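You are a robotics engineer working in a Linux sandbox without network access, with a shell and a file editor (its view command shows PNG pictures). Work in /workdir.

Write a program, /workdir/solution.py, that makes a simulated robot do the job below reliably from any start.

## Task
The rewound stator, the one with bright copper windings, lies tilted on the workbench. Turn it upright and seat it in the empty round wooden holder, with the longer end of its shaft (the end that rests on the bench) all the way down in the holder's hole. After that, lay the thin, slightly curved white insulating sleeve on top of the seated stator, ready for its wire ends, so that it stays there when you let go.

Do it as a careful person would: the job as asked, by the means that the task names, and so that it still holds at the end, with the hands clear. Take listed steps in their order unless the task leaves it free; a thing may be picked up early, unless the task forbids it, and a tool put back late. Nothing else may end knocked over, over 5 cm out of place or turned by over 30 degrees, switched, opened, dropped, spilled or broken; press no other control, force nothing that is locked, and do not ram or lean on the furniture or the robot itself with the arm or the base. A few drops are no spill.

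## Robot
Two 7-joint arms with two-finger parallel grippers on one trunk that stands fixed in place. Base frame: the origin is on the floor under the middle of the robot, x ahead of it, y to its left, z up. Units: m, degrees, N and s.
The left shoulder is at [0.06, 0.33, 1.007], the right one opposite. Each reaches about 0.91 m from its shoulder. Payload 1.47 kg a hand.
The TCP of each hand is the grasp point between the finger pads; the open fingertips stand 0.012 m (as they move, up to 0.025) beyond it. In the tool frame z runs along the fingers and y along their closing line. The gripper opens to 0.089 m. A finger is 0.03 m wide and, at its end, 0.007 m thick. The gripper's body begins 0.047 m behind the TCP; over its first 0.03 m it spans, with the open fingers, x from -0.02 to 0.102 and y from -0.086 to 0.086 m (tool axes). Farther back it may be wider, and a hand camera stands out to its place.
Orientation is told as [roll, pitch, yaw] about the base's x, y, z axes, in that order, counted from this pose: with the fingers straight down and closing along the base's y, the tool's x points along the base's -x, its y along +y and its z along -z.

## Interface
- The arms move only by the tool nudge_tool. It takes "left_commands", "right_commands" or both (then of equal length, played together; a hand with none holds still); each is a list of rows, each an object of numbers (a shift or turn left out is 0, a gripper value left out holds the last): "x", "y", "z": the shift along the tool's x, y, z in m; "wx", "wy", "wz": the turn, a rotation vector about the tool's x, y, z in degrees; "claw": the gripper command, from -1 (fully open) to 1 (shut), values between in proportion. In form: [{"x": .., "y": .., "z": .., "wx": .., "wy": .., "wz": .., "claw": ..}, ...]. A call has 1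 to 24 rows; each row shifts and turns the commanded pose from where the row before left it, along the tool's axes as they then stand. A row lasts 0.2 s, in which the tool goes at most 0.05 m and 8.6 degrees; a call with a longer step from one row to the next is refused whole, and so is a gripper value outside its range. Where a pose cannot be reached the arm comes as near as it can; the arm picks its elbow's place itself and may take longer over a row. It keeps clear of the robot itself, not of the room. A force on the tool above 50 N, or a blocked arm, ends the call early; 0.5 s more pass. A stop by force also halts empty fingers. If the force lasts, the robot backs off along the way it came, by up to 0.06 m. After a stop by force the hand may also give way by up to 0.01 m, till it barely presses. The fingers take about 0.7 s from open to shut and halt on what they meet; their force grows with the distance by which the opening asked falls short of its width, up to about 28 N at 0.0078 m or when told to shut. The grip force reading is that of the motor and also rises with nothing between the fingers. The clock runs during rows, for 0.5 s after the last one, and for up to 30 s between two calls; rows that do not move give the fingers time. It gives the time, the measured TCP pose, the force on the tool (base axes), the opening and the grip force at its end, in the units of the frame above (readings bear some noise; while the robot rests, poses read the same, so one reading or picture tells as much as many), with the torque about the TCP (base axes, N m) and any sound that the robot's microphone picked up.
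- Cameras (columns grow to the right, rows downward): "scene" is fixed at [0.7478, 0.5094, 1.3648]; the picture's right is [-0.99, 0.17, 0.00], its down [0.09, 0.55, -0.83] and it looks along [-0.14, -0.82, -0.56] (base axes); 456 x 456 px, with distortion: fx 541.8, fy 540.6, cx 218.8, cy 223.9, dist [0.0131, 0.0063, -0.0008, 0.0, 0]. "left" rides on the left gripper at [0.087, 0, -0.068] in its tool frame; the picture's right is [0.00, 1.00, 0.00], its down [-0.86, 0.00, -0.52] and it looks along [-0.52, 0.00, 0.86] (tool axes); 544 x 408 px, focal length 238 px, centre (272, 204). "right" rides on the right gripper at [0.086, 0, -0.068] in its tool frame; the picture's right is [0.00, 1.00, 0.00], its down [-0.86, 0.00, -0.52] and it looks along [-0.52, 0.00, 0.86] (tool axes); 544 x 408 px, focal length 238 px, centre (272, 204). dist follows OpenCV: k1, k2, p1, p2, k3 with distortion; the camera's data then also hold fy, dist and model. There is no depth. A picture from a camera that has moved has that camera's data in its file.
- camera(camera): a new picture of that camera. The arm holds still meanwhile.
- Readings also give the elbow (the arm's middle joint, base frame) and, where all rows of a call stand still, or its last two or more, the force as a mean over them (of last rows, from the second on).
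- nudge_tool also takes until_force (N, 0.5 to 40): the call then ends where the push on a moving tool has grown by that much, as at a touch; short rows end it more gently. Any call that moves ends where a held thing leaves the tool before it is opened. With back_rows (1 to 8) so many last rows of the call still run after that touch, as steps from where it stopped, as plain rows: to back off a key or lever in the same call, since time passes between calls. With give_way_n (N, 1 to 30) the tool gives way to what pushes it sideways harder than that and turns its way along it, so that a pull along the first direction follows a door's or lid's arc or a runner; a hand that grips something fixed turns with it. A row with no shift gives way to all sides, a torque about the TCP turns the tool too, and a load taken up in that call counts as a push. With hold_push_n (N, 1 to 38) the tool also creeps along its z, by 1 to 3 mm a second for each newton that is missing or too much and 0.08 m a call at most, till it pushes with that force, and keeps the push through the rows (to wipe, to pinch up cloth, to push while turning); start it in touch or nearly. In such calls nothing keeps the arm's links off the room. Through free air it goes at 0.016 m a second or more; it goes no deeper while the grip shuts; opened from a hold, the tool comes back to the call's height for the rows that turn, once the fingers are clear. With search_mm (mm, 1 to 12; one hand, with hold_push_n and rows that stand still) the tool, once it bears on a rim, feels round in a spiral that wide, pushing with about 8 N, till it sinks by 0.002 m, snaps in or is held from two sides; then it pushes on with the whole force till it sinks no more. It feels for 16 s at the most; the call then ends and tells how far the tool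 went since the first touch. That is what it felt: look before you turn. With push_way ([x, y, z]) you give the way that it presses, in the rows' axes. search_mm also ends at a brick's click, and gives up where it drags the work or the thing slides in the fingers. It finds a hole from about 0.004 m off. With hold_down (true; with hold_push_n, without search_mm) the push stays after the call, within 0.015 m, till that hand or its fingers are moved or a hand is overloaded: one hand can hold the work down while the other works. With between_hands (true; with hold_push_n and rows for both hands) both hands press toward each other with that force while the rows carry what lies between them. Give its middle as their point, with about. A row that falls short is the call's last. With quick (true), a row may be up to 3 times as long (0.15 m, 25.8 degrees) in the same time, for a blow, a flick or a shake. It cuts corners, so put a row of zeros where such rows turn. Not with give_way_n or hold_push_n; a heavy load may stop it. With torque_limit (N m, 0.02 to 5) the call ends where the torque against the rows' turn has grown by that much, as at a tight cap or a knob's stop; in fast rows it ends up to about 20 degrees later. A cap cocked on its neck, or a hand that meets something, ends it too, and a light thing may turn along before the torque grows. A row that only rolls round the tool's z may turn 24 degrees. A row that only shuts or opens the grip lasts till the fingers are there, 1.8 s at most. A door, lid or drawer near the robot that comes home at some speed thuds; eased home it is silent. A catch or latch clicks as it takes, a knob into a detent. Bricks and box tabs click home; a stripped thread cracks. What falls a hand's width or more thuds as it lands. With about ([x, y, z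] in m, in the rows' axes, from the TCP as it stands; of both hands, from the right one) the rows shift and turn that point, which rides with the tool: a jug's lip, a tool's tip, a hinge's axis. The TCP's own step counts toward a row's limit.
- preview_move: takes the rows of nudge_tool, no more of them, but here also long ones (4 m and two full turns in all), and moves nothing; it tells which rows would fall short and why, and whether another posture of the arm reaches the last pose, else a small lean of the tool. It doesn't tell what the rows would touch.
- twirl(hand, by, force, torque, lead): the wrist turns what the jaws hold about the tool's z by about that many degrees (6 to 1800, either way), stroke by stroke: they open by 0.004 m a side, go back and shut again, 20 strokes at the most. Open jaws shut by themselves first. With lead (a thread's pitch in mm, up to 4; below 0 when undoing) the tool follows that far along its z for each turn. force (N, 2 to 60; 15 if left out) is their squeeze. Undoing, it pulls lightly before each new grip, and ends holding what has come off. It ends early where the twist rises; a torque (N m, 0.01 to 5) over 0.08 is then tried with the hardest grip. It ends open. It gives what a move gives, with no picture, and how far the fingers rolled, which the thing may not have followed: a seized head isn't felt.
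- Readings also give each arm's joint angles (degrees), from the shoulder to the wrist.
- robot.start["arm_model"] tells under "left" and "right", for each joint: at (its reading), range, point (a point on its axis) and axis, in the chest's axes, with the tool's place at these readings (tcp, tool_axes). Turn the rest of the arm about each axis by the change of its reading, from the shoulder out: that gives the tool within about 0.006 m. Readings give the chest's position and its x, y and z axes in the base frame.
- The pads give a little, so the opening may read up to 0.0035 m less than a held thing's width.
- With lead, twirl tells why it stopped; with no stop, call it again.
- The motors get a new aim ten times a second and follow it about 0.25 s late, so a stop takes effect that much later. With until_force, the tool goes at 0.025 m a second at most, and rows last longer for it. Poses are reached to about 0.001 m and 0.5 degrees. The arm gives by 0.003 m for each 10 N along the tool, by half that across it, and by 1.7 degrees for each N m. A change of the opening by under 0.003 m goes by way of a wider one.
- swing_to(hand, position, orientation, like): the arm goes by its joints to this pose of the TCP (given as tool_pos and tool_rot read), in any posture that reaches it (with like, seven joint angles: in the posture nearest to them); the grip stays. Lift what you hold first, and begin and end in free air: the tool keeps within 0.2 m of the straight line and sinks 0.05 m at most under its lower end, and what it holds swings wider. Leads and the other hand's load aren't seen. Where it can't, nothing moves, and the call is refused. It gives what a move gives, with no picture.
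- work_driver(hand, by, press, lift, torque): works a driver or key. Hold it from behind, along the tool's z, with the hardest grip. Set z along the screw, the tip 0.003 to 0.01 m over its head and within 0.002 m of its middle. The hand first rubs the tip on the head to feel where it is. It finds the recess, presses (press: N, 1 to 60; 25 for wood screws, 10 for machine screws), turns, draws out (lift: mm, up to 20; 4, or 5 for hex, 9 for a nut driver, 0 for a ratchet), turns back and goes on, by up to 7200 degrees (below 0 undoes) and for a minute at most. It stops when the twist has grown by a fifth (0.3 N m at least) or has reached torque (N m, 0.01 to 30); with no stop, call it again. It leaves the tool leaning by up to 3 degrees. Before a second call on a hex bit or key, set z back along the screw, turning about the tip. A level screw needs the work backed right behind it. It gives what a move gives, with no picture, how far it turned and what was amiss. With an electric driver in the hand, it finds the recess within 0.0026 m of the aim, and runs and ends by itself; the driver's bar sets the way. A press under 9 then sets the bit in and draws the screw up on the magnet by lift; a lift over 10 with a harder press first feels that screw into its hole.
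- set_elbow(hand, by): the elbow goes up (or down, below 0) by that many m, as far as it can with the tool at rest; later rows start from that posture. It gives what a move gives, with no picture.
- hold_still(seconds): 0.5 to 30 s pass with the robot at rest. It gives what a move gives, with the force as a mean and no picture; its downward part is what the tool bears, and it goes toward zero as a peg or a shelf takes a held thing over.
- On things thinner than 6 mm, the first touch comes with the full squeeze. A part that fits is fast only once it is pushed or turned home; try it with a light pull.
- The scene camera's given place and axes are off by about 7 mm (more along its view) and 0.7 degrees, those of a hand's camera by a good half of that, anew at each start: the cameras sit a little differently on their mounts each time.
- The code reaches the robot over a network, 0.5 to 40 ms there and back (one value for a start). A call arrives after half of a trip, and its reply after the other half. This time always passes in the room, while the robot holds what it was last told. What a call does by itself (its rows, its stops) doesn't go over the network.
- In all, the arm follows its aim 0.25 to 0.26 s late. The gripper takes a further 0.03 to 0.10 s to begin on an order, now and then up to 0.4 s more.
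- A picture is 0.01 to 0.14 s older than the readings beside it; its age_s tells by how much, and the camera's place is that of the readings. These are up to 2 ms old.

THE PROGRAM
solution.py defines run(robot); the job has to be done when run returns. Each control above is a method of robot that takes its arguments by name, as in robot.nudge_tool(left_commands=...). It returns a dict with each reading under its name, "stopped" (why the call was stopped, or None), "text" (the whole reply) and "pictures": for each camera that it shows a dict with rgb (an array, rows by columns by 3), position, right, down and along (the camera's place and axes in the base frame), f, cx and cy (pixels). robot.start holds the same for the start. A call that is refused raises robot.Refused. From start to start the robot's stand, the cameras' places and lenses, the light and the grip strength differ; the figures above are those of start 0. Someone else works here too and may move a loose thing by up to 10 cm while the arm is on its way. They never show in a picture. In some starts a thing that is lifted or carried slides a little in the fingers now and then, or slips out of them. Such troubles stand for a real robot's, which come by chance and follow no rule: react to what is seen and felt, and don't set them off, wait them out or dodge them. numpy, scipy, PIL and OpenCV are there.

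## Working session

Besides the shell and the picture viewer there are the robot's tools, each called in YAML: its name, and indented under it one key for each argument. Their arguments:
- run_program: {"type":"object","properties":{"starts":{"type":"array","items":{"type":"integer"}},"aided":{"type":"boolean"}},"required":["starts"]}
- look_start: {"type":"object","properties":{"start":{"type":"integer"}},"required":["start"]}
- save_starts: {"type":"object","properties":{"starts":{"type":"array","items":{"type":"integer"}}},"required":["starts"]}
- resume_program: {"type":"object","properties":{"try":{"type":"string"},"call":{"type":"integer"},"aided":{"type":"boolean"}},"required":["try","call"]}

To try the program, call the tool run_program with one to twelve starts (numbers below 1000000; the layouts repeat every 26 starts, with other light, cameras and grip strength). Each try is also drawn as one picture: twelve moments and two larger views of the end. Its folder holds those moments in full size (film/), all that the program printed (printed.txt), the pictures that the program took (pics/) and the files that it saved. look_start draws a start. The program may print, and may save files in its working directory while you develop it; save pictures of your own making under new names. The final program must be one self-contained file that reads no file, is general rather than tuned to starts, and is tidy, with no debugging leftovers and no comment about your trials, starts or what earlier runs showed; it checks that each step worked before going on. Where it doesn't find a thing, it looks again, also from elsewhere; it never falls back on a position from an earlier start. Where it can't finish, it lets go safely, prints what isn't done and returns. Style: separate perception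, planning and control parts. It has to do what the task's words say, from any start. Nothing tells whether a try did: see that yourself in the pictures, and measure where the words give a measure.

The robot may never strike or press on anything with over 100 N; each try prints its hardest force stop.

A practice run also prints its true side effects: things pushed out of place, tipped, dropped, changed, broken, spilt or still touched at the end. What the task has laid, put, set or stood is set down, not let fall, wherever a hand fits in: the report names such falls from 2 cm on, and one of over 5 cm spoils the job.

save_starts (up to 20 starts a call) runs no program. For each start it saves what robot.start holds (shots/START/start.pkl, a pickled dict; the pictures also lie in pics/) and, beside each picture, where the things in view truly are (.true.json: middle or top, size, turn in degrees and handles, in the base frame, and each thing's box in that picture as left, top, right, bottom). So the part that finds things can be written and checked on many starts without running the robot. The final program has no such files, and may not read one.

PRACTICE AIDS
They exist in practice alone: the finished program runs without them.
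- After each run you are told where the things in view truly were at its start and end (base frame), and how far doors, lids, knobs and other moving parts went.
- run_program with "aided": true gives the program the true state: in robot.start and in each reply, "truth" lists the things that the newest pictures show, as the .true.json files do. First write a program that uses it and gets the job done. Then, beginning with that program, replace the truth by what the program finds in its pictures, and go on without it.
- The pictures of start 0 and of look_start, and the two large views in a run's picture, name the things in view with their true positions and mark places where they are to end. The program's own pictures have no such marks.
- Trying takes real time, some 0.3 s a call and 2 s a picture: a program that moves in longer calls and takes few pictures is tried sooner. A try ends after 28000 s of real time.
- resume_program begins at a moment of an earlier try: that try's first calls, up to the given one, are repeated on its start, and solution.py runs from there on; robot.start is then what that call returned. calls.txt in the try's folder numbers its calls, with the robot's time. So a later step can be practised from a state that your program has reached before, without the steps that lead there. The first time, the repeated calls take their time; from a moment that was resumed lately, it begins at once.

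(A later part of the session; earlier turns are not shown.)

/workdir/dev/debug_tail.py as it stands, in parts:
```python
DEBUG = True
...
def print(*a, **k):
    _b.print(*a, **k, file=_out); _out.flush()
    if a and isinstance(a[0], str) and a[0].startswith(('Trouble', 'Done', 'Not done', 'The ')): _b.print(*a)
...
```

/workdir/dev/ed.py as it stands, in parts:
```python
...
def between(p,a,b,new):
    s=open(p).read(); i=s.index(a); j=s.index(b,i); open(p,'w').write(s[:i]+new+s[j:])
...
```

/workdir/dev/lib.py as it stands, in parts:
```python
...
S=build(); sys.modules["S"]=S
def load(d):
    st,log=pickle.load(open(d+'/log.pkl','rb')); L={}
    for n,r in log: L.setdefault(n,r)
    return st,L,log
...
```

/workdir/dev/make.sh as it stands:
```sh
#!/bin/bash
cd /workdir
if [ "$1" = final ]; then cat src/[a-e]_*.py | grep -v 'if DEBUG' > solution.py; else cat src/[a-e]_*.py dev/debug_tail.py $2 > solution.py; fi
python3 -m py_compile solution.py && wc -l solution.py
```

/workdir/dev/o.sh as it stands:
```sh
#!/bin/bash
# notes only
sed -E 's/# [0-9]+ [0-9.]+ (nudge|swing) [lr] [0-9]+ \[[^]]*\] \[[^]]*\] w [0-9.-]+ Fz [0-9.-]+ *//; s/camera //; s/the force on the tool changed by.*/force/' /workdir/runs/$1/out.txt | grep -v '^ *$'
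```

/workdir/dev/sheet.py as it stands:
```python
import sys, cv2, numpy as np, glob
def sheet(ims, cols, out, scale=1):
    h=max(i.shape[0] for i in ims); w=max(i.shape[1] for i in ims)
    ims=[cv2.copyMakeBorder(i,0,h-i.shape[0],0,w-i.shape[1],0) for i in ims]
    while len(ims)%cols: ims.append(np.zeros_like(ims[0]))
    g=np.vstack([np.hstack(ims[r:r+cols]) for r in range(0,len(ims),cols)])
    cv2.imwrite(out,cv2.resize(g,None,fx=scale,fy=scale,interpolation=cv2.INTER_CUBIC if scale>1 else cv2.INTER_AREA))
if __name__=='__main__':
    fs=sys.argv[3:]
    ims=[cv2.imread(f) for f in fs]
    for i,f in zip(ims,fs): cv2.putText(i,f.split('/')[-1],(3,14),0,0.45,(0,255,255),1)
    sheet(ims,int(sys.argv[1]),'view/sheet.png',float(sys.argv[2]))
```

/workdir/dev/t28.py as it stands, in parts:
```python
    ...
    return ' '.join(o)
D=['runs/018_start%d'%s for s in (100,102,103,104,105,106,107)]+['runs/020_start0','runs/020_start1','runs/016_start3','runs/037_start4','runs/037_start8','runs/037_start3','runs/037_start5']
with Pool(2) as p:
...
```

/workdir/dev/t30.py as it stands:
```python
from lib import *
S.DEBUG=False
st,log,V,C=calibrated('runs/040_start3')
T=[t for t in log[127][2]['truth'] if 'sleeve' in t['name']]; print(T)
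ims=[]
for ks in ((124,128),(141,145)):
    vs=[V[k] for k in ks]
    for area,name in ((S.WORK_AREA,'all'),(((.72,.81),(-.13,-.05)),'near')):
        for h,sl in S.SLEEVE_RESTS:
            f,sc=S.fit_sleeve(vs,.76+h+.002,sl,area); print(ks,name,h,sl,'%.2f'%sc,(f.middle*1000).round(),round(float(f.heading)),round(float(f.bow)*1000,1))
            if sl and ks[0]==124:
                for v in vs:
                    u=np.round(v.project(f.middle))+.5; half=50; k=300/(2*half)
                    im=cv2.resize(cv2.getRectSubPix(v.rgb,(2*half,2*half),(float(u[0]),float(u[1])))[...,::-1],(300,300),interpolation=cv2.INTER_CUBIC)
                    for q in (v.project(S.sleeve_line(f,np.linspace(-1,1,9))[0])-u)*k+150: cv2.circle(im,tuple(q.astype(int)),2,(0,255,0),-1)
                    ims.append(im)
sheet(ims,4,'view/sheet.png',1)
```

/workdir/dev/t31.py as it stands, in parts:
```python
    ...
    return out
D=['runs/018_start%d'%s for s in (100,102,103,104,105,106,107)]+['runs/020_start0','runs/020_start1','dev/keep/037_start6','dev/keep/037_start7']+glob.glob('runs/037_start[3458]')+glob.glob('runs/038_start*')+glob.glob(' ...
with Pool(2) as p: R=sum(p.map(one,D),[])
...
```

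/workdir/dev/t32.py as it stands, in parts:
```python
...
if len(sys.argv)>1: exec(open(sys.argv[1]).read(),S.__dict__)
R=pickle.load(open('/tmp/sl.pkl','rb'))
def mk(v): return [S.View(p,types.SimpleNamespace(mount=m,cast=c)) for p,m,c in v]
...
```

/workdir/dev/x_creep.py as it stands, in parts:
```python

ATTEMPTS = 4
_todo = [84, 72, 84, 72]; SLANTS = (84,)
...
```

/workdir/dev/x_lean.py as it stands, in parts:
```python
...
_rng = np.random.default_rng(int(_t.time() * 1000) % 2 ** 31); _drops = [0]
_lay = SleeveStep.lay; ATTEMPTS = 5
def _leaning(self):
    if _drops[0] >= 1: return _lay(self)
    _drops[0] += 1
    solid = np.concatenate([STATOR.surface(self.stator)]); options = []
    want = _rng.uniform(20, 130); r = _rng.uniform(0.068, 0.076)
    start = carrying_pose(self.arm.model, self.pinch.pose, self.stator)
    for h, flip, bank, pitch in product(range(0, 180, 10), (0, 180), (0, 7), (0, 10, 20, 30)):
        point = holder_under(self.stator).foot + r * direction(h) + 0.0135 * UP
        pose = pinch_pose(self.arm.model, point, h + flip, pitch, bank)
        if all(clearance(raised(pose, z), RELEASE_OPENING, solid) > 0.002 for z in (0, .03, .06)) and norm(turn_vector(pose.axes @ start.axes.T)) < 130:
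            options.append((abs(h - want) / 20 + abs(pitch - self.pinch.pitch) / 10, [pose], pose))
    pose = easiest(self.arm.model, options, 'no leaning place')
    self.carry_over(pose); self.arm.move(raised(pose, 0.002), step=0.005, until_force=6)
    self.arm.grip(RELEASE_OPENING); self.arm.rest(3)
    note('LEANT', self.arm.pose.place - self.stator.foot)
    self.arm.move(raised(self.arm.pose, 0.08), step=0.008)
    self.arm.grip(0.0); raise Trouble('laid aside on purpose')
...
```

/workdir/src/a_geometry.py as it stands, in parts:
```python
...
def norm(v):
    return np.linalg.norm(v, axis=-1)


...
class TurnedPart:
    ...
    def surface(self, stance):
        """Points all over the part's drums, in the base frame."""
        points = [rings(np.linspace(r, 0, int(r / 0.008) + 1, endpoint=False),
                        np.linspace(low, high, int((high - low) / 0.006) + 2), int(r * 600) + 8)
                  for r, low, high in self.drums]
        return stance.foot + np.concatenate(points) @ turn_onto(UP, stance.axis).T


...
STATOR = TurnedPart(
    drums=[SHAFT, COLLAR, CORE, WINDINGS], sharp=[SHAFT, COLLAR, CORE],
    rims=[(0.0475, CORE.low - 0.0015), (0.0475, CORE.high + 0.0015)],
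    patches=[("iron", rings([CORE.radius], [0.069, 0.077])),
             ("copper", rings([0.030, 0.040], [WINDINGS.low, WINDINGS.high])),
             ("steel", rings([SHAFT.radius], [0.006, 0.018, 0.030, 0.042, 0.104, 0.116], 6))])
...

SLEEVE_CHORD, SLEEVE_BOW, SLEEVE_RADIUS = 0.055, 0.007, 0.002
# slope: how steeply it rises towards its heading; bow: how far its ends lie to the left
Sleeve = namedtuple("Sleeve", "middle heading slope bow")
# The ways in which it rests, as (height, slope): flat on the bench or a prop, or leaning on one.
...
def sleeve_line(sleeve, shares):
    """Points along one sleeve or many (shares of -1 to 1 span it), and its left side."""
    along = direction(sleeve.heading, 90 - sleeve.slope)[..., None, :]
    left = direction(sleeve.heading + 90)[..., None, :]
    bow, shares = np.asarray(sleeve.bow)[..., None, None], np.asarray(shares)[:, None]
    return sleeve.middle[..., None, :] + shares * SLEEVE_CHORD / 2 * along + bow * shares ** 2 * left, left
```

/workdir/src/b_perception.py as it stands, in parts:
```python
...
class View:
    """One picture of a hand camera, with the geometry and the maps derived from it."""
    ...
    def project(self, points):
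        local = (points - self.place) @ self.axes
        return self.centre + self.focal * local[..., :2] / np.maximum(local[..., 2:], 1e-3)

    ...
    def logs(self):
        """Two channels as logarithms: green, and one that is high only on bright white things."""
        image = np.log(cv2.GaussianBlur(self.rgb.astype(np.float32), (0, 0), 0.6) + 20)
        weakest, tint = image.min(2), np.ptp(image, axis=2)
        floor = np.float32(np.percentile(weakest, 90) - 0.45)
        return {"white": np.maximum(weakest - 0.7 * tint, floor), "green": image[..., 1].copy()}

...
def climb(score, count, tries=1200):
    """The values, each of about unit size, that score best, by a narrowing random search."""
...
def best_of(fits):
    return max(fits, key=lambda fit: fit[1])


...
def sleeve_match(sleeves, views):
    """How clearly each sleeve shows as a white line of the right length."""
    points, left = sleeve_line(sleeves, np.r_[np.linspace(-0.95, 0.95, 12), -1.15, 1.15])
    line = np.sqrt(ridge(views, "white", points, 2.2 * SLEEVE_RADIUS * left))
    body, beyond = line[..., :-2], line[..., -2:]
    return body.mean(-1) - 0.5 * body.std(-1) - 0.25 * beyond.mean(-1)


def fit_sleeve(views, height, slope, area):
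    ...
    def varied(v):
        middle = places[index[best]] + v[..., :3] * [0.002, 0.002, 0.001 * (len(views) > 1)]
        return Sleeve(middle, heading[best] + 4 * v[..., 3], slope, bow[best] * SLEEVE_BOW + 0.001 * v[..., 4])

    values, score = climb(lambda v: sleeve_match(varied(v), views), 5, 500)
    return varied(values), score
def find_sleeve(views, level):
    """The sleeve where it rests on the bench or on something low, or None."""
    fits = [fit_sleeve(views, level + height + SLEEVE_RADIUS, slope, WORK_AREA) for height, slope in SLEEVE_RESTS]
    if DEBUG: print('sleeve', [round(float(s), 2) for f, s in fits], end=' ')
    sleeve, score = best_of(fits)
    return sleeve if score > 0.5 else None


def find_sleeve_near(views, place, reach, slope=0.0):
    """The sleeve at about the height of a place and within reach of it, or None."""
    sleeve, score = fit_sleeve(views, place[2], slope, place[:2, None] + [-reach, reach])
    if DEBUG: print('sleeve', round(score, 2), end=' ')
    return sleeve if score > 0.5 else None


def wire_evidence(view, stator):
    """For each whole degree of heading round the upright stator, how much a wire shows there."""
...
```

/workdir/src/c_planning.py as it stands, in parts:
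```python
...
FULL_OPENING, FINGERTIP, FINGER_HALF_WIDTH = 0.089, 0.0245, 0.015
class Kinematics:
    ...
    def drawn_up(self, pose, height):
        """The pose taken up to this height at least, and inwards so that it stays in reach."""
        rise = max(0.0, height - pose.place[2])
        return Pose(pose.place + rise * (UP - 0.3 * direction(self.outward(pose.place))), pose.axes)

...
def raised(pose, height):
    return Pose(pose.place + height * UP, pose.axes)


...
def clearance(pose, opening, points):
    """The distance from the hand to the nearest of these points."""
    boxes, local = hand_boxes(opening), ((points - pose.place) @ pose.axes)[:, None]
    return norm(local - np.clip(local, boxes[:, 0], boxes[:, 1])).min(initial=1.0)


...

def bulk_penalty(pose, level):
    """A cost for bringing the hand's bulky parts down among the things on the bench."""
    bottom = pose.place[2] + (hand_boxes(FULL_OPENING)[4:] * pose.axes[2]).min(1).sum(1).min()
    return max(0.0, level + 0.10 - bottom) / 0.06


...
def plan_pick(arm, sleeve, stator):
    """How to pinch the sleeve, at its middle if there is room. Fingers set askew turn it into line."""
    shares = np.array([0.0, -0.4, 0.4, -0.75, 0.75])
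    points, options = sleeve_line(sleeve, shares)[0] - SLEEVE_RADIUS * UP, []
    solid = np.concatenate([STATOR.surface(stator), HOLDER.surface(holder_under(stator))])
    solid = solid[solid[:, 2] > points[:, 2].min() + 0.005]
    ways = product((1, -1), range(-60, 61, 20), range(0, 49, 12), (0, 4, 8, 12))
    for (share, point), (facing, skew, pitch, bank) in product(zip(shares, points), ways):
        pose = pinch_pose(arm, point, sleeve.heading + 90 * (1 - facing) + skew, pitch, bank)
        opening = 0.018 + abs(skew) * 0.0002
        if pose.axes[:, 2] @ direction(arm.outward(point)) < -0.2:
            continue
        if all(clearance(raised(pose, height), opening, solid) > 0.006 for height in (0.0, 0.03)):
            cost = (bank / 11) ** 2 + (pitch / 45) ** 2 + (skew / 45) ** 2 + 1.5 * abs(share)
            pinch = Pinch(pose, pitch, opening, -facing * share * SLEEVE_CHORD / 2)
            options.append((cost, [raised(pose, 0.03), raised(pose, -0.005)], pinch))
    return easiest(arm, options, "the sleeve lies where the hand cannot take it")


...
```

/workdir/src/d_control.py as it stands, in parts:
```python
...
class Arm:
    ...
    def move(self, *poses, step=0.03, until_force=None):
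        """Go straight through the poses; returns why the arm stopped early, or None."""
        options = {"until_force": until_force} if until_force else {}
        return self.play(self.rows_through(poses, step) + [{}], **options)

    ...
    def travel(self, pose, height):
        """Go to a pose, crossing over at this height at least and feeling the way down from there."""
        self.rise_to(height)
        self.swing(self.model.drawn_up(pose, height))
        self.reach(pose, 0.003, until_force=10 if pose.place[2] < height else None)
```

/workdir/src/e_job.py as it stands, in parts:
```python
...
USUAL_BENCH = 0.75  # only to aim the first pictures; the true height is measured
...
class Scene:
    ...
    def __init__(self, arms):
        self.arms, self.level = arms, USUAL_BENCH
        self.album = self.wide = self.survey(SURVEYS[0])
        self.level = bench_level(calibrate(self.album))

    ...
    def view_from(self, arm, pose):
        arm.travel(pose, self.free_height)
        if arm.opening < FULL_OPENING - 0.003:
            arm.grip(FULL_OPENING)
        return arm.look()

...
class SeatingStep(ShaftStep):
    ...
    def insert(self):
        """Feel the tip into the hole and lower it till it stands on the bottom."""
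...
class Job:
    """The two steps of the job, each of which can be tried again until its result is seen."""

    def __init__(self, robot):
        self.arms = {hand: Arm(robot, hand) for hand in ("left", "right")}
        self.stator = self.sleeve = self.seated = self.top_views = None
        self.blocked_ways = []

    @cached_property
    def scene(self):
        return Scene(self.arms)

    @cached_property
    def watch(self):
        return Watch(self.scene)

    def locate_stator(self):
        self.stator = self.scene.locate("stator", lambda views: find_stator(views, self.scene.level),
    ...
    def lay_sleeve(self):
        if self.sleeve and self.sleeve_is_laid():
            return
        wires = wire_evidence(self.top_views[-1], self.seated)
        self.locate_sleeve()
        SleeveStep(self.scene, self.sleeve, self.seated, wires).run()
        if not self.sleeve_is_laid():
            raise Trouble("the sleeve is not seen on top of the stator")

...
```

```bash
cd /workdir; python3 -c "
import pickle
O=pickle.load(open('/tmp/slo.pkl','rb'))
for k in ('close','near','top','wide'): print(k,' '.join('%s/%s:%.2f'%(o[0][-8:].replace('start',''),o[1][len(k):],o[2][0]) for o in sorted([o for o in O if o[1].startswith(k) and o[2]],key=lambda o:o[2][0])[:14]))
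"
```

```text
close 0_3/190:0.18 0_3/174:0.37 0_3/145:0.44 0_3/128:0.45 0_3/203:0.45 0_7/95:0.68 8_7/93:0.70 0_7/130:0.71 0_5/126:0.71 0_5/93:0.71 8_6/95:0.73 0_3/93:0.73 0_4/124:0.74 0_4/92:0.74
near 7_7/131:0.54 8_7/97:0.55 0_1/98:0.55 0_7/99:0.56 7_7/98:0.57 106/99:0.57 7_4/164:0.57 100/87:0.57 105/92:0.58 7_3/177:0.58 0_4/96:0.59 102/87:0.59 107/93:0.59 0_3/97:0.59
top 8_8/118:0.41 8_7/117:0.44 0_1/120:0.68 0_7/156:0.71 7_5/230:0.73 0_5/152:0.74 0_0/118:0.76 8_6/119:0.76 7_4/185:0.77 7_8/186:0.77 0_4/150:0.78 7_3/230:0.78
wide 102/:0.55 107/:0.57 0_5/:0.58 0_1/:0.58 7_5/:0.58 8_6/:0.60 0_0/:0.60 7_6/:0.60 7_7/:0.61 0_7/:0.61 8_7/:0.61 7_4/:0.62 105/:0.62 0_3/:0.63
```

```bash
cd /workdir; cat > /tmp/e2.py <<'EOF'
import sys; sys.path.insert(0,'dev'); from ed import *
between(P, '''        weakest, tint = image.min(2)''', '''    @cached_property
    def gradients''', '''        white = image.min(2) - 0.7 * np.ptp(image, axis=2)
        white = np.clip(1 + (white - np.float32(np.percentile(white, 99.5))) / 0.9, 0, 1)
        return {"white": 0.75 * white ** 2, "green": image[..., 1].copy()}

''')
sub(P, '''    sleeve, score = best_of(fits)
    return sleeve if score > 0.5 else None''', '''    sleeve, score = best_of(fits)
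    return sleeve if score > 0.45 else None''')
sub(P, '''    if DEBUG: print('sleeve', round(score, 2), end=' ')
    return sleeve if score > 0.5 else None''', '''    if DEBUG: print('sleeve', round(score, 2), end=' ')
    return sleeve if score > 0.37 else None''')
sub(P, '"""Two channels as logarithms: green, and one that is high only on bright white things."""', '"""Two channels from logarithms: green, and one that is high only on the brightest white things."""')
sub('/workdir/dev/x_lean.py', "r = _rng.uniform(0.068, 0.076)", "r = _rng.uniform(0.072, 0.075)")
sub('/workdir/dev/x_lean.py', "self.arm.move(raised(pose, 0.002), step=0.005, until_force=6)", "self.arm.move(raised(pose, 0.007), step=0.005, until_force=6)")
sub('/workdir/dev/x_lean.py', "> 0.002 for z", "> 0.0005 for z")
sub('/workdir/dev/x_lean.py', "ATTEMPTS = 5", "ATTEMPTS = 4")
EOF
python3 /tmp/e2.py; dev/make.sh x dev/x_lean.py
```

```text
1731 solution.py
```

run_program:
  starts: [3,4,5]
  aided: true

```text
start 3: the program ran to its end; ended at 328 s after 163 calls; force stops 0; side effects: none; picture: runs/041_start3/film.png
truly, at the start (base frame, m): rewound stator middle [0.768, -0.284, 0.799], turned 98.0 degrees; right stator holder hole top [0.775, -0.16, 0.766], turned -90.0 degrees; curved glass sleeve middle [0.739, -0.051, 0.762]
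truly, at the end (base frame, m): rewound stator middle [0.775, -0.16, 0.827], turned 112.0 degrees; right stator holder hole top [0.774, -0.16, 0.766], turned -90.0 degrees; curved glass sleeve middle [0.76, -0.181, 0.855]; taped mixer shell middle [0.78, 0.251, 0.805], turned -90.0 degrees; green screwdriver middle [0.789, -0.428, 0.768], turned 43.0 degrees; combination pliers middle [0.788, -0.475, 0.768], turned -98.0 degrees
truly, parts that move: paper press lever turns from 0 (shut) to 31 (open) degrees: -0 at the start, -0 to -0 on the way, -0 at the end; red wire stripper handle turns from 10 (shut) to -14 (open) degrees: 0 at the start, 0 to 0 on the way, 0 at the end; grey motor shaft turns from 0 (shut) to 360 (open) degrees: 0.1 at the start, 0.1 to 0.1 on the way, 0.1 at the end; cream motor shaft turns from 0 (shut) to 360 (open) degrees: -0 at the start, -0 to -0 on the way, -0 at the end; fan stand spindle turns from 0 (shut) to 360 (open) degrees: -0 at the start, -0 to -0 on the way, -0 at the end; green long-nose pliers handle turns from 2 (shut) to -22 (open) degrees: -0 at the start, -0 to -0 on the way, -0 at the end; combination pliers handle turns from -1 (shut) to 28 (open) degrees: -0 at the start, -0 to -0 on the way, -0 at the end; speed switch stem turns from 0 (shut) to 135 (open) degrees: 0 at the start, 0 to 0 on the way, 0 at the end
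Trouble: laid aside on purpose.
Done: the stator is seated and the sleeve lies on top of it.

start 4: the program ran to its end; ended at 331 s after 169 calls; force stops 0; side effects: none; picture: runs/041_start4/film.png
truly, at the start (base frame, m): rewound stator middle [0.768, -0.234, 0.799], turned 98.0 degrees; right stator holder hole top [0.775, -0.11, 0.766], turned -90.0 degrees; curved glass sleeve middle [0.739, 0.0, 0.762]
truly, at the end (base frame, m): rewound stator middle [0.775, -0.108, 0.827], turned 115.0 degrees; right stator holder hole top [0.775, -0.11, 0.766], turned -90.0 degrees; curved glass sleeve middle [0.758, -0.133, 0.856]; taped mixer shell middle [0.78, 0.301, 0.805], turned -90.0 degrees; green screwdriver middle [0.789, -0.378, 0.768], turned 43.0 degrees; combination pliers middle [0.788, -0.425, 0.768], turned -98.0 degrees; combination pliers handle middle [0.801, -0.45, 0.768], turned to -0.0 degrees (shut -1.0, open 28.0)
truly, parts that move: combination pliers handle turns from -1 (shut) to 28 (open) degrees: -0 at the start, -0 to -0 on the way, -0 at the end; paper press lever turns from 0 (shut) to 31 (open) degrees: -0 at the start, -0 to -0 on the way, -0 at the end; red wire stripper handle turns from 10 (shut) to -14 (open) degrees: 0 at the start, 0 to 0 on the way, 0 at the end; grey motor shaft turns from 0 (shut) to 360 (open) degrees: 0.1 at the start, 0.1 to 0.1 on the way, 0.1 at the end; fan stand spindle turns from 0 (shut) to 360 (open) degrees: -0 at the start, -0 to -0 on the way, -0 at the end; speed switch stem turns from 0 (shut) to 135 (open) degrees: 0 at the start, 0 to 0 on the way, 0 at the end; green long-nose pliers handle turns from 2 (shut) to -22 (open) degrees: -0 at the start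, -0 to -0 on the way, -0 at the end
Trouble: laid aside on purpose.
Done: the stator is seated and the sleeve lies on top of it.

start 5: the program ran to its end; ended at 767 s after 352 calls; force stops 0; side effects: none; picture: runs/041_start5/film.png
truly, at the start (base frame, m): rewound stator middle [0.718, -0.234, 0.799], turned 98.0 degrees; right stator holder hole top [0.725, -0.11, 0.766], turned -90.0 degrees; curved glass sleeve middle [0.689, -0.001, 0.762]
truly, at the end (base frame, m): rewound stator middle [0.726, -0.109, 0.827], turned 103.0 degrees; right stator holder hole top [0.728, -0.109, 0.766], turned -90.0 degrees; curved glass sleeve middle [0.734, -0.045, 0.77]; taped mixer shell middle [0.73, 0.301, 0.805], turned -90.0 degrees; green screwdriver middle [0.739, -0.378, 0.768], turned 43.0 degrees; combination pliers middle [0.738, -0.425, 0.768], turned -98.0 degrees; combination pliers handle middle [0.751, -0.451, 0.768], turned to -0.0 degrees (shut -1.0, open 28.0); paper press lever middle [0.756, 0.15, 0.813], turned to -0.0 degrees (shut 0.0, open 31.0); red screwdriver middle [0.822, -0.398, 0.773], turned 55.0 degrees; red wire stripper middle [0.759, 0.22, 0.765], turned -142.0 degrees; slot paper middle [0.712, 0.151, 0.76], turned -2.0 degrees
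truly, parts that move: combination pliers handle turns from -1 (shut) to 28 (open) degrees: -0 at the start, -0 to -0 on the way, -0 at the end; paper press lever turns from 0 (shut) to 31 (open) degrees: -0 at the start, -0 to -0 on the way, -0 at the end; red wire stripper handle turns from 10 (shut) to -14 (open) degrees: 0 at the start, 0 to 0 on the way, 0 at the end; grey motor shaft turns from 0 (shut) to 360 (open) degrees: 0.1 at the start, 0.1 to 0.1 on the way, 0.1 at the end; cream motor shaft turns from 0 (shut) to 360 (open) degrees: -0 at the start, -0 to -0 on the way, -0 at the end; green long-nose pliers handle turns from 2 (shut) to -22 (open) degrees: -0 at the start, -0 to -0 on the way, -0 at the end; fan stand spindle turns from 0 (shut) to 360 (open) degrees: -0 at the start, -0 to -0 on the way, -0 at the end; speed switch stem turns from 0 (shut) to 135 (open) degrees: 0 at the start, 0 to 0 on the way, 0 at the end
Trouble: the stator slipped out of the fingers.
Trouble: laid aside on purpose.
Trouble: the sleeve is nowhere to be seen.
Trouble: the sleeve is nowhere to be seen.
Trouble: the sleeve is nowhere to be seen.
Not done: the sleeve is not lying on the seated stator.
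```

```bash
cd /workdir; for s in 3 4 5; do dev/o.sh 041_start$s | sed -n '/LEANT/,$p' | grep -v '^# [0-9]* \(left\|right\) *$' | head -11 | cut -c1-200; echo; done; grep -o '# [0-9]* camera right' runs/041_start5/out.txt | awk '{printf $2" "}'
```

```text
LEANT [-16.8, 72.8, 39.7]
right hand out of reach, approached as far as the arm can: row 3 (row 3: the arm is stretched; short by 0.005 
Trouble: laid aside on purpose.
# 117 right seated 0.4 0.47 stands [-0.7, 0.4, 0.0]
sleeve 0.2 sleeve on top None
# 124 right sleeve [0.58, 0.54, 0.44, 0.52] 
# 132 right sleeve [0.43, 0.46, 0.35, 0.54] SLEEVE [-5.4, 70.6, 1.1] (296, 15.0) true [-8.5, 67.4, 3.3]
# 136 right sleeve 0.54 sleeve [770.1, -90.8, 766.8] seen [-3.1, 3.2, 0.0] pitch 0 over -0.011 open 0.022 bank 8.0
stopped in row 10 (right hand): force
stopped in row 5 (right hand): force
pinch [0.4, 0.3, 3.0] 0.0031

LEANT [-29.3, 68.1, 39.1]
right hand out of reach, approached as far as the arm can: row 1 (row 1: the arm is stretched; short by 0.005 
Trouble: laid aside on purpose.
# 124 right seated 0.39 0.48 stands [0.5, -2.1, 0.0]
sleeve 0.19 sleeve on top None
# 131 right sleeve [0.58, 0.56, 0.54, 0.64] 
# 139 right sleeve [0.47, 0.4, 0.41, 0.57] SLEEVE [-20.3, 63.9, 4.5] (286, 15.0) true [-21.6, 61.8, 4.1]
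# 143 right sleeve 0.57 sleeve [754.3, -45.9, 770.3] seen [-0.4, 3.7, 0.0] pitch 0 over -0.011 open 0.018 bank 8.0
stopped in row 14 (right hand): force
stopped in row 5 (right hand): force
pinch [0.5, -0.6, -3.9] 0.0036

LEANT [8.3, 73.4, 38.1]
right hand out of reach, approached as far as the arm can: row 6 (row 6: the arm is stretched; short by 0.007 
Trouble: laid aside on purpose.
# 165 right seated 0.36 0.48 stands [-0.7, -1.8, 0.0]
sleeve 0.22 sleeve on top None
# 172 right sleeve [0.38, 0.38, 0.35, 0.46] 
sleeve [0.42, 0.42, 0.43, 0.5] sleeve [0.58, 0.47, 0.31, 0.46] 
# 189 right sleeve [0.4, 0.37, 0.4, 0.52] 
stopped in row 4 (right hand): force
sleeve [0.42, 0.43, 0.43, 0.5] 
# 216 right sleeve [0.3, 0.28, 0.27, 0.33] 

13 16 19 22 26 30 34 38 47 62 65 68 72 76 80 84 93 118 121 132 136 140 162 165 168 172 176 185 189 193 210 213 216 226 229 232 235 238 241 245 249 268 271 274 284 287 290 293 296 299 303 307 326 329 332 342 345 348 
```

```bash
cd /workdir; sed -e "s#040_start3#041_start5#; s/log\[127\]/log[171]/; s/((124,128),(141,145))/((168,172),)/; s/((.72,.81),(-.13,-.05))/((.70,.77),(-.08,-.01))/; s/ks\[0\]==124/True/" dev/t30.py > dev/t30b.py; OMP_NUM_THREADS=1 python3 dev/t30b.py;  sed -n '/# 189 camera/,/# 200/p' runs/041_start5/out.txt | cut -c1-200
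```

```text
[{'name': 'curved glass sleeve', 'centre': [0.734, -0.045, 0.769], 'corners': [[0.744, -0.021, 0.762], [0.744, -0.021, 0.762], [0.714, -0.06, 0.774], [0.719, -0.06, 0.774]], 'top_z': 0.775}]
(168, 172) all 0.0 0.0 0.38 [744. -42. 761.] 69 7.6
(168, 172) all 0.012 0.0 0.37 [739. -43. 774.] 67 8.2
(168, 172) all 0.024 0.0 0.36 [733. -42. 789.] 65 8.9
(168, 172) all 0.007 15.0 0.46 [742. -44. 769.] 242 -11.5
(168, 172) near 0.0 0.0 0.38 [744. -42. 761.] 69 7.6
(168, 172) near 0.012 0.0 0.37 [739. -43. 774.] 67 8.2
(168, 172) near 0.024 0.0 0.36 [733. -42. 789.] 65 8.9
(168, 172) near 0.007 15.0 0.46 [742. -44. 769.] 242 -11.5
# 189 camera right sleeve [0.4, 0.37, 0.4, 0.52] # 190 408.2 nudge r 4 [633, -33, 949] [25, 17, 3, 113, -2, 17, 1] w 0.0887 Fz -1.5 
# 191 409.9 swing r 0 [619, -98, 949] [23, 15, -1, 138, 0, -33, 0] w 0.0887 Fz -0.5 
# 192 412.8 nudge r 3 [633, -91, 896] [23, 26, 0, 133, 0, -40, 0] w 0.0887 Fz 0.7 
# 193 camera right # 194 414.0 nudge r 3 [620, -98, 949] [22, 15, 0, 137, 0, -33, 1] w 0.0887 Fz 0.1 
# 195 415.7 swing r 0 [682, -72, 949] [21, 21, 1, 106, -2, 20, 1] w 0.0887 Fz 0.0 
# 196 419.3 nudge r 4 [701, -63, 890] [23, 30, 0, 103, -2, 13, 2] w 0.0891 Fz 1.2 stopped in row 4 (right hand): the force on the tool changed by as muc
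sleeve [0.42, 0.43, 0.43, 0.5] # 197 425.5 nudge r 4 [683, -69, 948] [22, 22, 1, 106, -2, 19, 2] w 0.0887 Fz -1.0 
# 198 427.2 swing r 0 [520, -361, 1100] [6, -29, -9, 136, -4, 37, -1] w 0.0887 Fz -0.6 
# 199 428.1 nudge r 2 [520, -359, 1100] [6, -29, -9, 136, -4, 37, 0] w 0.0887 Fz -0.2 
# 200 429.5 swing l 0 [661, 135, 1103] [16, 5, 3, 103, -4, 38, 6] w 0.0888 Fz 0.4 
```

View /workdir/view/sheet.png

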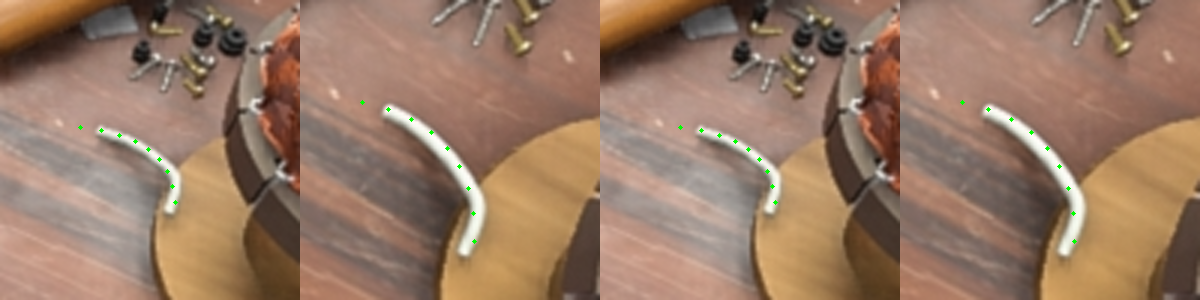

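```bash
cd /workdir; cat > dev/t33.py <<'EOF'
from lib import *
import types
R=pickle.load(open('/tmp/sl.pkl','rb')); ims=[]
for name,kind,v,t in R:
    if name in('040_start4','040_start5','037_start4') and t is not None and (kind.startswith('near') or (kind.startswith('top') and t[2]>.84)):
        p,m,c=v[-1]; w=S.View(p,types.SimpleNamespace(mount=m,cast=c)); u=w.project(t); half=int(238*.04/S.norm(w.place-t))
        im=cv2.resize(cv2.getRectSubPix(w.rgb,(2*half,2*half),(float(u[0]),float(u[1])))[...,::-1],(220,220),interpolation=cv2.INTER_CUBIC); cv2.putText(im,name[:3]+name[-1]+kind,(3,15),0,.5,(0,255,255),1); ims.append(im)
sheet(ims,5,'view/sheet.png',1)
EOF
python3 dev/t33.py
```

```text
(no output)
```

View /workdir/view/sheet.png

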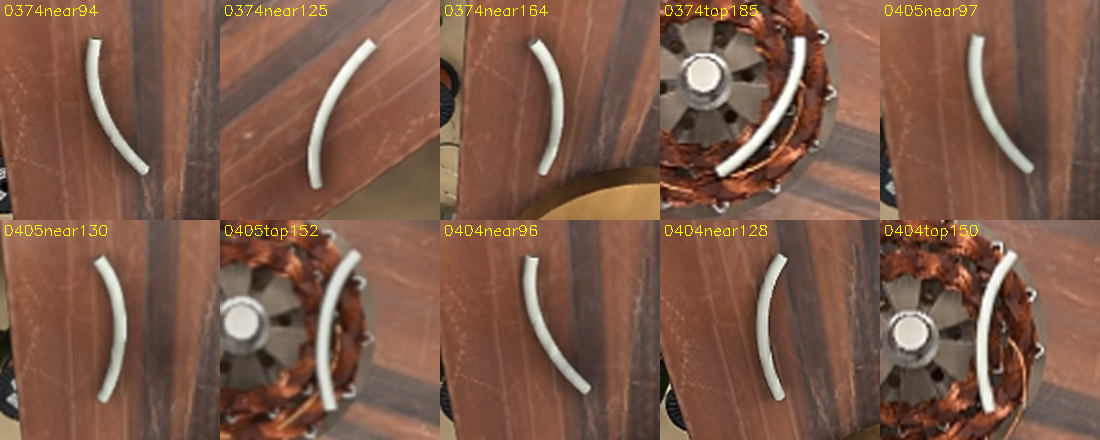

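```bash
cd /workdir; cat > /tmp/e3.py <<'EOF'
import sys; sys.path.insert(0,'dev'); from ed import *
sub(G, '''SLEEVE_CHORD, SLEEVE_BOW, SLEEVE_RADIUS = 0.055, 0.007, 0.002
# slope: how steeply it rises towards its heading; bow: how far its ends lie to the left
Sleeve = namedtuple("Sleeve", "middle heading slope bow")''', '''SLEEVE_LENGTH, SLEEVE_BOW, SLEEVE_RADIUS = 0.056, 0.007, 0.002
# slope: how steeply it rises towards its heading; bow: how far its ends lie to the left;
# hook: how much more it bends at its front end
Sleeve = namedtuple("Sleeve", "middle heading slope bow hook", defaults=[0.0])''')
between(G, '''    bow, shares = np.asarray(sleeve.bow)''', '''    return sleeve.middle[..., None, :]''', '''    bow, hook = (np.asarray(bend)[..., None, None] for bend in (sleeve.bow, sleeve.hook))
    shares = np.asarray(shares)[:, None]
    chord = SLEEVE_LENGTH - 8 / 3 * (bow ** 2 + hook ** 2) / SLEEVE_LENGTH
''')
sub(G, '''    return sleeve.middle[..., None, :] + shares * SLEEVE_CHORD / 2 * along + bow * shares ** 2 * left, left''',
'''    aside = bow * shares ** 2 + hook * (shares ** 3 - shares)
    return sleeve.middle[..., None, :] + shares * chord / 2 * along + aside * left, left''')
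sub(C, 'SLEEVE_CHORD / 2', 'SLEEVE_LENGTH / 2')
sub(P, 'np.r_[np.linspace(-0.95, 0.95, 12), -1.15, 1.15]', 'np.r_[np.linspace(-0.92, 0.92, 12), -1.17, 1.17]')
sub(P, '''        return Sleeve(middle, heading[best] + 4 * v[..., 3], slope, bow[best] * SLEEVE_BOW + 0.001 * v[..., 4])

    values, score = climb(lambda v: sleeve_match(varied(v), views), 5, 500)''', '''        bends = bow[best] * SLEEVE_BOW + 0.0015 * v[..., 4], 0.002 * v[..., 5]
        return Sleeve(middle, heading[best] + 4 * v[..., 3], slope, *bends)

    values, score = climb(lambda v: sleeve_match(varied(v), views), 6)''')
sub(C, '''def bulk_penalty(''', '''def kept_clear(arm, pose, solid):
    """The pose, raised until the open hand can come down to it without touching a solid."""
    while any(clearance(arm.drawn_up(pose, pose.place[2] + rise), FULL_OPENING, solid) < 0.012
              for rise in (0.0, 0.03, 0.06, 0.09)):
        pose = arm.drawn_up(pose, pose.place[2] + 0.015)
    return pose


def bulk_penalty(''')
sub(C, 'for height in (0.0, 0.03)):\n            cost = (bank / 11)', 'for height in (0.0, 0.03, 0.06, 0.09)):\n            cost = (bank / 11)')
sub(J, '''        self.arms, self.level = arms, USUAL_BENCH
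''', '''        self.arms, self.level = arms, USUAL_BENCH
        self.solid = np.zeros((0, 3))  # points that the hands keep clear of while they look
''')
sub(J, '''        arm.travel(pose, self.free_height)
        if arm.opening <''', '''        arm.travel(kept_clear(arm.model, pose, self.solid), self.free_height)
        if arm.opening <''')
sub(J, '''        wires = wire_evidence(self.top_views[-1], self.seated)
''', '''        self.scene.solid = STATOR.surface(self.seated)
        wires = wire_evidence(self.top_views[-1], self.seated)
''')
EOF
python3 /tmp/e3.py; sed -i "s#+\['runs/039_start9'\]#+glob.glob('runs/041_start*')#; s/(100,102,103,104,105,106,107)/(100,102,107)/" dev/t31.py; export MALLOC_MMAP_THRESHOLD_=2000000000 MALLOC_TRIM_THRESHOLD_=2000000000 OMP_NUM_THREADS=1 OPENCV_FOR_THREADS_NUM=1; python3 dev/t31.py && timeout 450 python3 dev/t32.py;  python3 -c "
import pickle
O=pickle.load(open('/tmp/slo.pkl','rb'))
for k in ('close',): print(k,' '.join('%s/%s:%.2f/%.2f'%(o[0][-8:].replace('start',''),o[1][len(k):],o[2][0],o[3][0]) for o in sorted([o for o in O if o[1].startswith(k) and o[2]],key=lambda o:o[2][0])[:20]))
"
```

```text
156
Counter({('top', True): 60, ('near', True): 36, ('close', True): 32, ('wide', True): 22, ('top', False): 6})
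wide TRUE med 0.62 [ 0.26 -0.08  0.03] min [ 0.2  -0.16  0.02] FALSE med 0.34
   T 0.56 8_start102 wide [ 0.2  -0.16  0.03]
   T 0.57 8_start107 wide [ 0.21 -0.13  0.02]
   T 0.59 041_start5 wide [ 0.22 -0.11  0.02]
   T 0.59 020_start1 wide [ 0.25 -0.13  0.03]
   F 0.39 038_start9 wide [-0.35 -0.67  0.23] [ 1.   -0.32  0.79]
   F 0.39 8_start100 wide [-0.21 -0.51  0.23] [ 0.76 -0.35  0.77]
   F 0.38 040_start3 wide [-0.33 -0.64  0.14] [ 1.   -0.32  0.79]
   F 0.38 041_start3 wide [-0.32 -0.63  0.14] [ 1.   -0.32  0.79]
close TRUE med 0.69 [ 0.5  -0.04  0.02] min [-0.38 -0.78  0.01] FALSE med 0.42
   T 0.12 041_start5 close232 [-0.38 -0.78  0.34]
   T 0.20 040_start3 close190 [ 0.24 -0.18  0.48]
   T 0.45 041_start5 close216 [-0.11 -0.42  0.17]
   T 0.53 040_start3 close174 [ 0.29 -0.06  0.03]
   F 0.47 041_start3 close90 [ 0.3  -0.25  0.15] [0.87 0.06 0.77]
   F 0.46 041_start3 close124 [ 0.31 -0.24  0.12] [0.87 0.06 0.77]
   F 0.46 040_start3 close128 [ 0.29 -0.25  0.13] [0.87 0.06 0.77]
   F 0.46 040_start3 close145 [ 0.31 -0.24  0.13] [0.87 0.06 0.77]
near TRUE med 0.60 [ 0.49 -0.11  0.06] min [ 0.35 -0.22  0.01] FALSE med 0.17
   T 0.54 037_start7 near131 [ 0.35 -0.22  0.08]
   T 0.55 038_start7 near97 [ 0.41 -0.17  0.06]
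   T 0.56 020_start1 near98 [ 0.43 -0.17  0.08]
   T 0.57 037_start7 near98 [ 0.38 -0.19  0.05]
   F 0.38 041_start4 near143 [ 0.38 -0.2   0.03] [0.88 0.02 0.77]
   F 0.26 041_start3 near136 [ 0.24 -0.39  0.19] [0.85 0.   0.77]
   F 0.26 037_start4 near125 [ 0.61 -0.02  0.16] [0.84 0.13 0.76]
   F 0.20 037_start4 near164 [ 0.18 -0.39  0.41] [0.84 0.06 0.76]
top TRUE med 0.75 [ 0.42 -0.01  0.02] min [-0.09 -0.42  0.01] FALSE med 0.20
   T 0.42 038_start8 top118 [ 0.35 -0.1   0.29]
   T 0.48 038_start7 top117 [-0.09 -0.42  0.22]
   T 0.69 020_start1 top120 [ 0.3  -0.08  0.02]
   T 0.72 040_start7 top156 [ 0.3  -0.03  0.01]
   F 0.29 037_start4 top145 [ 0.1  -0.35  0.42] [ 0.74 -0.06  0.85]
   F 0.27 037_start8 top143 [ 0.04 -0.4   0.12] [ 0.77 -0.11  0.85]
   F 0.26 037_start8 top75 [ 0.01 -0.44  0.11] [ 0.77 -0.12  0.85]
   F 0.25 037_start8 top113 [-0.01 -0.46  0.09] [ 0.77 -0.12  0.85]
close 1_5/232:0.12/0.43 0_3/190:0.20/0.44 1_5/216:0.45/0.39 0_3/174:0.53/0.43 0_3/203:0.58/0.45 0_3/145:0.58/0.46 1_4/139:0.60/0.40 0_3/128:0.63/0.46 1_3/132:0.66/0.38 1_4/131:0.67/0.42 1_5/245:0.67/0.41 1_5/189:0.68/0.40 1_3/124:0.68/0.46 1_5/172:0.69/0.41 0_7/95:0.69/0.41 8_7/93:0.70/0.41 0_7/130:0.71/0.42 0_5/126:0.71/0.40 1_5/136:0.72/0.40 0_5/93:0.72/0.41
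```

```bash
cd /workdir; sed -i 's/return sleeve if score > 0.45 else None/return sleeve if score > 0.48 else None/; s/return sleeve if score > 0.37 else None/return sleeve if score > 0.39 else None/' src/b_perception.py; cat dev/t29.py; OMP_NUM_THREADS=1 timeout 400 python3 dev/t29.py; dev/make.sh x dev/x_lean.py
```

```text
from lib import *
from multiprocessing import Pool
S.DEBUG=False
st=pickle.load(open('runs/020_start1/log.pkl','rb'))[0]; K=S.Kinematics(st,'right')
T=S.Stance(np.array([.775,-.11,.766]),S.UP)
def one(a):
    az,r,z,sl=a; row=''; t=time.time()
    for rel in ((180,150,120,-150,-120) if sl else (0,30,60,90,-60,-30)):
        s=S.Sleeve(np.r_[(T.foot+r*S.direction(az))[:2],.762+z],az+rel,sl,.007)
        try:
            p=S.plan_pick(K,s,T); row+=' p%02d o%+03d sk%02d'%(p.pitch,p.overhang*1000,round((p.opening-.018)/.0002)); S.plan_laying(K,p,T,np.ones(360))
        except S.Trouble as e: row+=' NO '+str(e)[4:13]
    return '%-26s%s %.1fs'%(a,row,(time.time()-t)/6)
A=[(az,*w) for az in (110,70,140) for w in ((.115,0,0),(.085,0,0),(.068,.007,15),(.048,.012,0))]
with Pool(2) as p:
    for r in p.imap(one,A): print(r)
(110, 0.115, 0, 0)         p12 o+00 sk20 p24 o+00 sk20 p36 o+00 sk00 p24 o+00 sk40 p12 o+00 sk20 p12 o+00 sk00 5.8s
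(110, 0.085, 0, 0)         p00 o+00 sk00 p36 o+11 sk20 p36 o+11 sk00 p48 o+00 sk60 p00 o+00 sk40 p00 o+00 sk20 5.0s
(110, 0.068, 0.007, 15)    p00 o-11 sk00 p00 o-11 sk20 p00 o-21 sk40 p00 o-11 sk20 p48 o+21 sk20 3.7s
(110, 0.048, 0.012, 0)     NO sleeve li NO sleeve li NO sleeve li NO sleeve li NO sleeve li NO sleeve li 2.2s
(70, 0.115, 0, 0)          NO sleeve li p48 o+21 sk60 p48 o+11 sk20 p36 o+21 sk20 p48 o+11 sk40 NO sleeve li 7.0s
(70, 0.085, 0, 0)          NO sleeve li p48 o+11 sk40 p48 o+21 sk20 NO sleeve li NO sleeve li NO sleeve li 3.9s
(70, 0.068, 0.007, 15)     NO sleeve li NO sleeve li NO sleeve li NO sleeve li NO sleeve li 2.0s
(70, 0.048, 0.012, 0)      NO sleeve li NO sleeve li NO sleeve li NO sleeve li NO sleeve li NO sleeve li 1.8s
(140, 0.115, 0, 0)         p24 o+00 sk20 p24 o+00 sk00 p36 o+00 sk00 p36 o+00 sk20 p00 o+00 sk20 p00 o+00 sk00 4.8s
(140, 0.085, 0, 0)         p00 o+00 sk20 p36 o+00 sk20 p48 o+00 sk00 p48 o+11 sk20 p00 o+00 sk40 p00 o+00 sk20 3.7s
(140, 0.068, 0.007, 15)    p36 o+11 sk00 p00 o-11 sk20 p00 o-21 sk40 p36 o+21 sk00 p48 o+21 sk20 2.8s
(140, 0.048, 0.012, 0)     NO sleeve li NO sleeve li NO sleeve li NO sleeve li NO sleeve li NO sleeve li 1.9s
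1746 solution.py
```

run_program:
  starts: [5,6,8]
  aided: true

```text
start 5: the program ran to its end; ended at 861 s after 407 calls; force stops 0; side effects: none; picture: runs/042_start5/film.png
truly, at the start (base frame, m): rewound stator middle [0.718, -0.234, 0.799], turned 98.0 degrees; right stator holder hole top [0.725, -0.11, 0.766], turned -90.0 degrees; curved glass sleeve middle [0.689, -0.001, 0.762]
truly, at the end (base frame, m): rewound stator middle [0.726, -0.112, 0.827], turned 117.0 degrees; right stator holder hole top [0.725, -0.111, 0.766], turned -90.0 degrees; curved glass sleeve middle [0.734, -0.05, 0.771]; taped mixer shell middle [0.73, 0.301, 0.805], turned -90.0 degrees; green screwdriver middle [0.739, -0.378, 0.768], turned 43.0 degrees; combination pliers middle [0.738, -0.425, 0.768], turned -98.0 degrees; combination pliers handle middle [0.751, -0.451, 0.768], turned to -0.0 degrees (shut -1.0, open 28.0); paper press lever middle [0.756, 0.15, 0.813], turned to -0.0 degrees (shut 0.0, open 31.0); red screwdriver middle [0.822, -0.398, 0.773], turned 55.0 degrees; red wire stripper middle [0.759, 0.22, 0.765], turned -142.0 degrees; slot paper middle [0.712, 0.151, 0.76], turned -2.0 degrees
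truly, parts that move: combination pliers handle turns from -1 (shut) to 28 (open) degrees: -0 at the start, -0 to -0 on the way, -0 at the end; paper press lever turns from 0 (shut) to 31 (open) degrees: -0 at the start, -0 to -0 on the way, -0 at the end; grey motor shaft turns from 0 (shut) to 360 (open) degrees: 0.1 at the start, 0.1 to 0.1 on the way, 0.1 at the end; red wire stripper handle turns from 10 (shut) to -14 (open) degrees: 0 at the start, 0 to 0 on the way, 0 at the end; cream motor shaft turns from 0 (shut) to 360 (open) degrees: -0 at the start, -0 to -0 on the way, -0 at the end; green long-nose pliers handle turns from 2 (shut) to -22 (open) degrees: -0 at the start, -0 to -0 on the way, -0 at the end; fan stand spindle turns from 0 (shut) to 360 (open) degrees: -0 at the start, -0 to -0 on the way, -0 at the end; speed switch stem turns from 0 (shut) to 135 (open) degrees: 0 at the start, 0 to 0 on the way, 0 at the end
Trouble: the stator slipped out of the fingers.
Trouble: the stator slipped out of the fingers.
Trouble: laid aside on purpose.
Trouble: the sleeve is nowhere to be seen.
Trouble: the sleeve is nowhere to be seen.
Trouble: the sleeve is nowhere to be seen.
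Not done: the sleeve is not lying on the seated stator.

start 6: the program ran to its end; ended at 356 s after 166 calls; force stops 0; side effects: none; picture: runs/042_start6/film.png
truly, at the start (base frame, m): rewound stator middle [0.768, -0.284, 0.799], turned 98.0 degrees; right stator holder hole top [0.775, -0.16, 0.766], turned -90.0 degrees; curved glass sleeve middle [0.739, -0.051, 0.762]
truly, at the end (base frame, m): rewound stator middle [0.776, -0.16, 0.827], turned 111.0 degrees; right stator holder hole top [0.775, -0.16, 0.766], turned -90.0 degrees; curved glass sleeve middle [0.773, -0.171, 0.852]; taped mixer shell middle [0.78, 0.251, 0.805], turned -90.0 degrees; green screwdriver middle [0.789, -0.428, 0.768], turned 43.0 degrees; combination pliers middle [0.788, -0.475, 0.768], turned -98.0 degrees
truly, parts that move: paper press lever turns from 0 (shut) to 31 (open) degrees: -0 at the start, -0 to -0 on the way, -0 at the end; red wire stripper handle turns from 10 (shut) to -14 (open) degrees: 0 at the start, 0 to 0 on the way, 0 at the end; grey motor shaft turns from 0 (shut) to 360 (open) degrees: 0.1 at the start, 0.1 to 0.1 on the way, 0.1 at the end; cream motor shaft turns from 0 (shut) to 360 (open) degrees: -0 at the start, -0 to -0 on the way, -0 at the end; fan stand spindle turns from 0 (shut) to 360 (open) degrees: -0 at the start, -0 to -0 on the way, -0 at the end; combination pliers handle turns from -1 (shut) to 28 (open) degrees: -0 at the start, -0 to -0 on the way, -0 at the end; speed switch stem turns from 0 (shut) to 135 (open) degrees: 0 at the start, 0 to 0 on the way, 0 at the end; green long-nose pliers handle turns from 2 (shut) to -22 (open) degrees: -0 at the start, -0 to -0 on the way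, -0 at the end
Trouble: laid aside on purpose.
Done: the stator is seated and the sleeve lies on top of it.

start 8: the program ran to its end; ended at 352 s after 169 calls; force stops 0; side effects: none; picture: runs/042_start8/film.png
truly, at the start (base frame, m): rewound stator middle [0.718, -0.234, 0.799], turned 98.0 degrees; right stator holder hole top [0.725, -0.11, 0.766], turned -90.0 degrees; curved glass sleeve middle [0.689, -0.001, 0.762]; paper press lever middle [0.756, 0.15, 0.813], turned to -0.0 degrees (shut 0.0, open 31.0); slot paper middle [0.712, 0.151, 0.76], turned -2.0 degrees; slot paper middle [0.741, 0.058, 0.76], turned -122.0 degrees; slot paper press middle [0.791, 0.157, 0.793], turned -90.0 degrees; slot paper middle [0.772, 0.094, 0.76], turned -102.0 degrees; taped mixer shell middle [0.73, 0.301, 0.805], turned -90.0 degrees; slot paper middle [0.776, 0.089, 0.761], turned -102.0 degrees; wooden stator holder middle [0.725, -0.11, 0.785], turned -90.0 degrees; red wire stripper middle [0.759, 0.22, 0.765], turned -142.0 degrees; red wire stripper handle middle [0.78, 0.209, 0.764], turned to 0.0 degrees (shut 10.0, open -14.0); steel screw middle [0.784, -0.026, 0.762], turned 154.0 degrees; small rubber foot middle [0.791, -0.021, 0.764], turned -90.0 degrees; steel screw middle [0.784, -0.036, 0.762], turned -172.0 degrees
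truly, at the end (base frame, m): rewound stator middle [0.725, -0.11, 0.827], turned 116.0 degrees; right stator holder hole top [0.725, -0.111, 0.766], turned -90.0 degrees; curved glass sleeve middle [0.708, -0.13, 0.856]; taped mixer shell middle [0.73, 0.301, 0.805], turned -90.0 degrees; green screwdriver middle [0.739, -0.378, 0.768], turned 43.0 degrees; combination pliers middle [0.738, -0.425, 0.768], turned -98.0 degrees; combination pliers handle middle [0.751, -0.451, 0.768], turned to -0.0 degrees (shut -1.0, open 28.0); paper press lever middle [0.756, 0.15, 0.813], turned to -0.0 degrees (shut 0.0, open 31.0); red wire stripper middle [0.759, 0.22, 0.765], turned -142.0 degrees; red screwdriver middle [0.822, -0.398, 0.773], turned 55.0 degrees; slot paper middle [0.712, 0.151, 0.76], turned -2.0 degrees
truly, parts that move: paper press lever turns from 0 (shut) to 31 (open) degrees: -0 at the start, -0 to -0 on the way, -0 at the end; red wire stripper handle turns from 10 (shut) to -14 (open) degrees: 0 at the start, 0 to 0 on the way, 0 at the end; combination pliers handle turns from -1 (shut) to 28 (open) degrees: -0 at the start, -0 to -0 on the way, -0 at the end; grey motor shaft turns from 0 (shut) to 360 (open) degrees: 0.1 at the start, 0.1 to 0.1 on the way, 0.1 at the end; fan stand spindle turns from 0 (shut) to 360 (open) degrees: -0 at the start, -0 to -0 on the way, -0 at the end; speed switch stem turns from 0 (shut) to 135 (open) degrees: 0 at the start, 0 to 0 on the way, 0 at the end
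Trouble: laid aside on purpose.
Done: the stator is seated and the sleeve lies on top of it.
```

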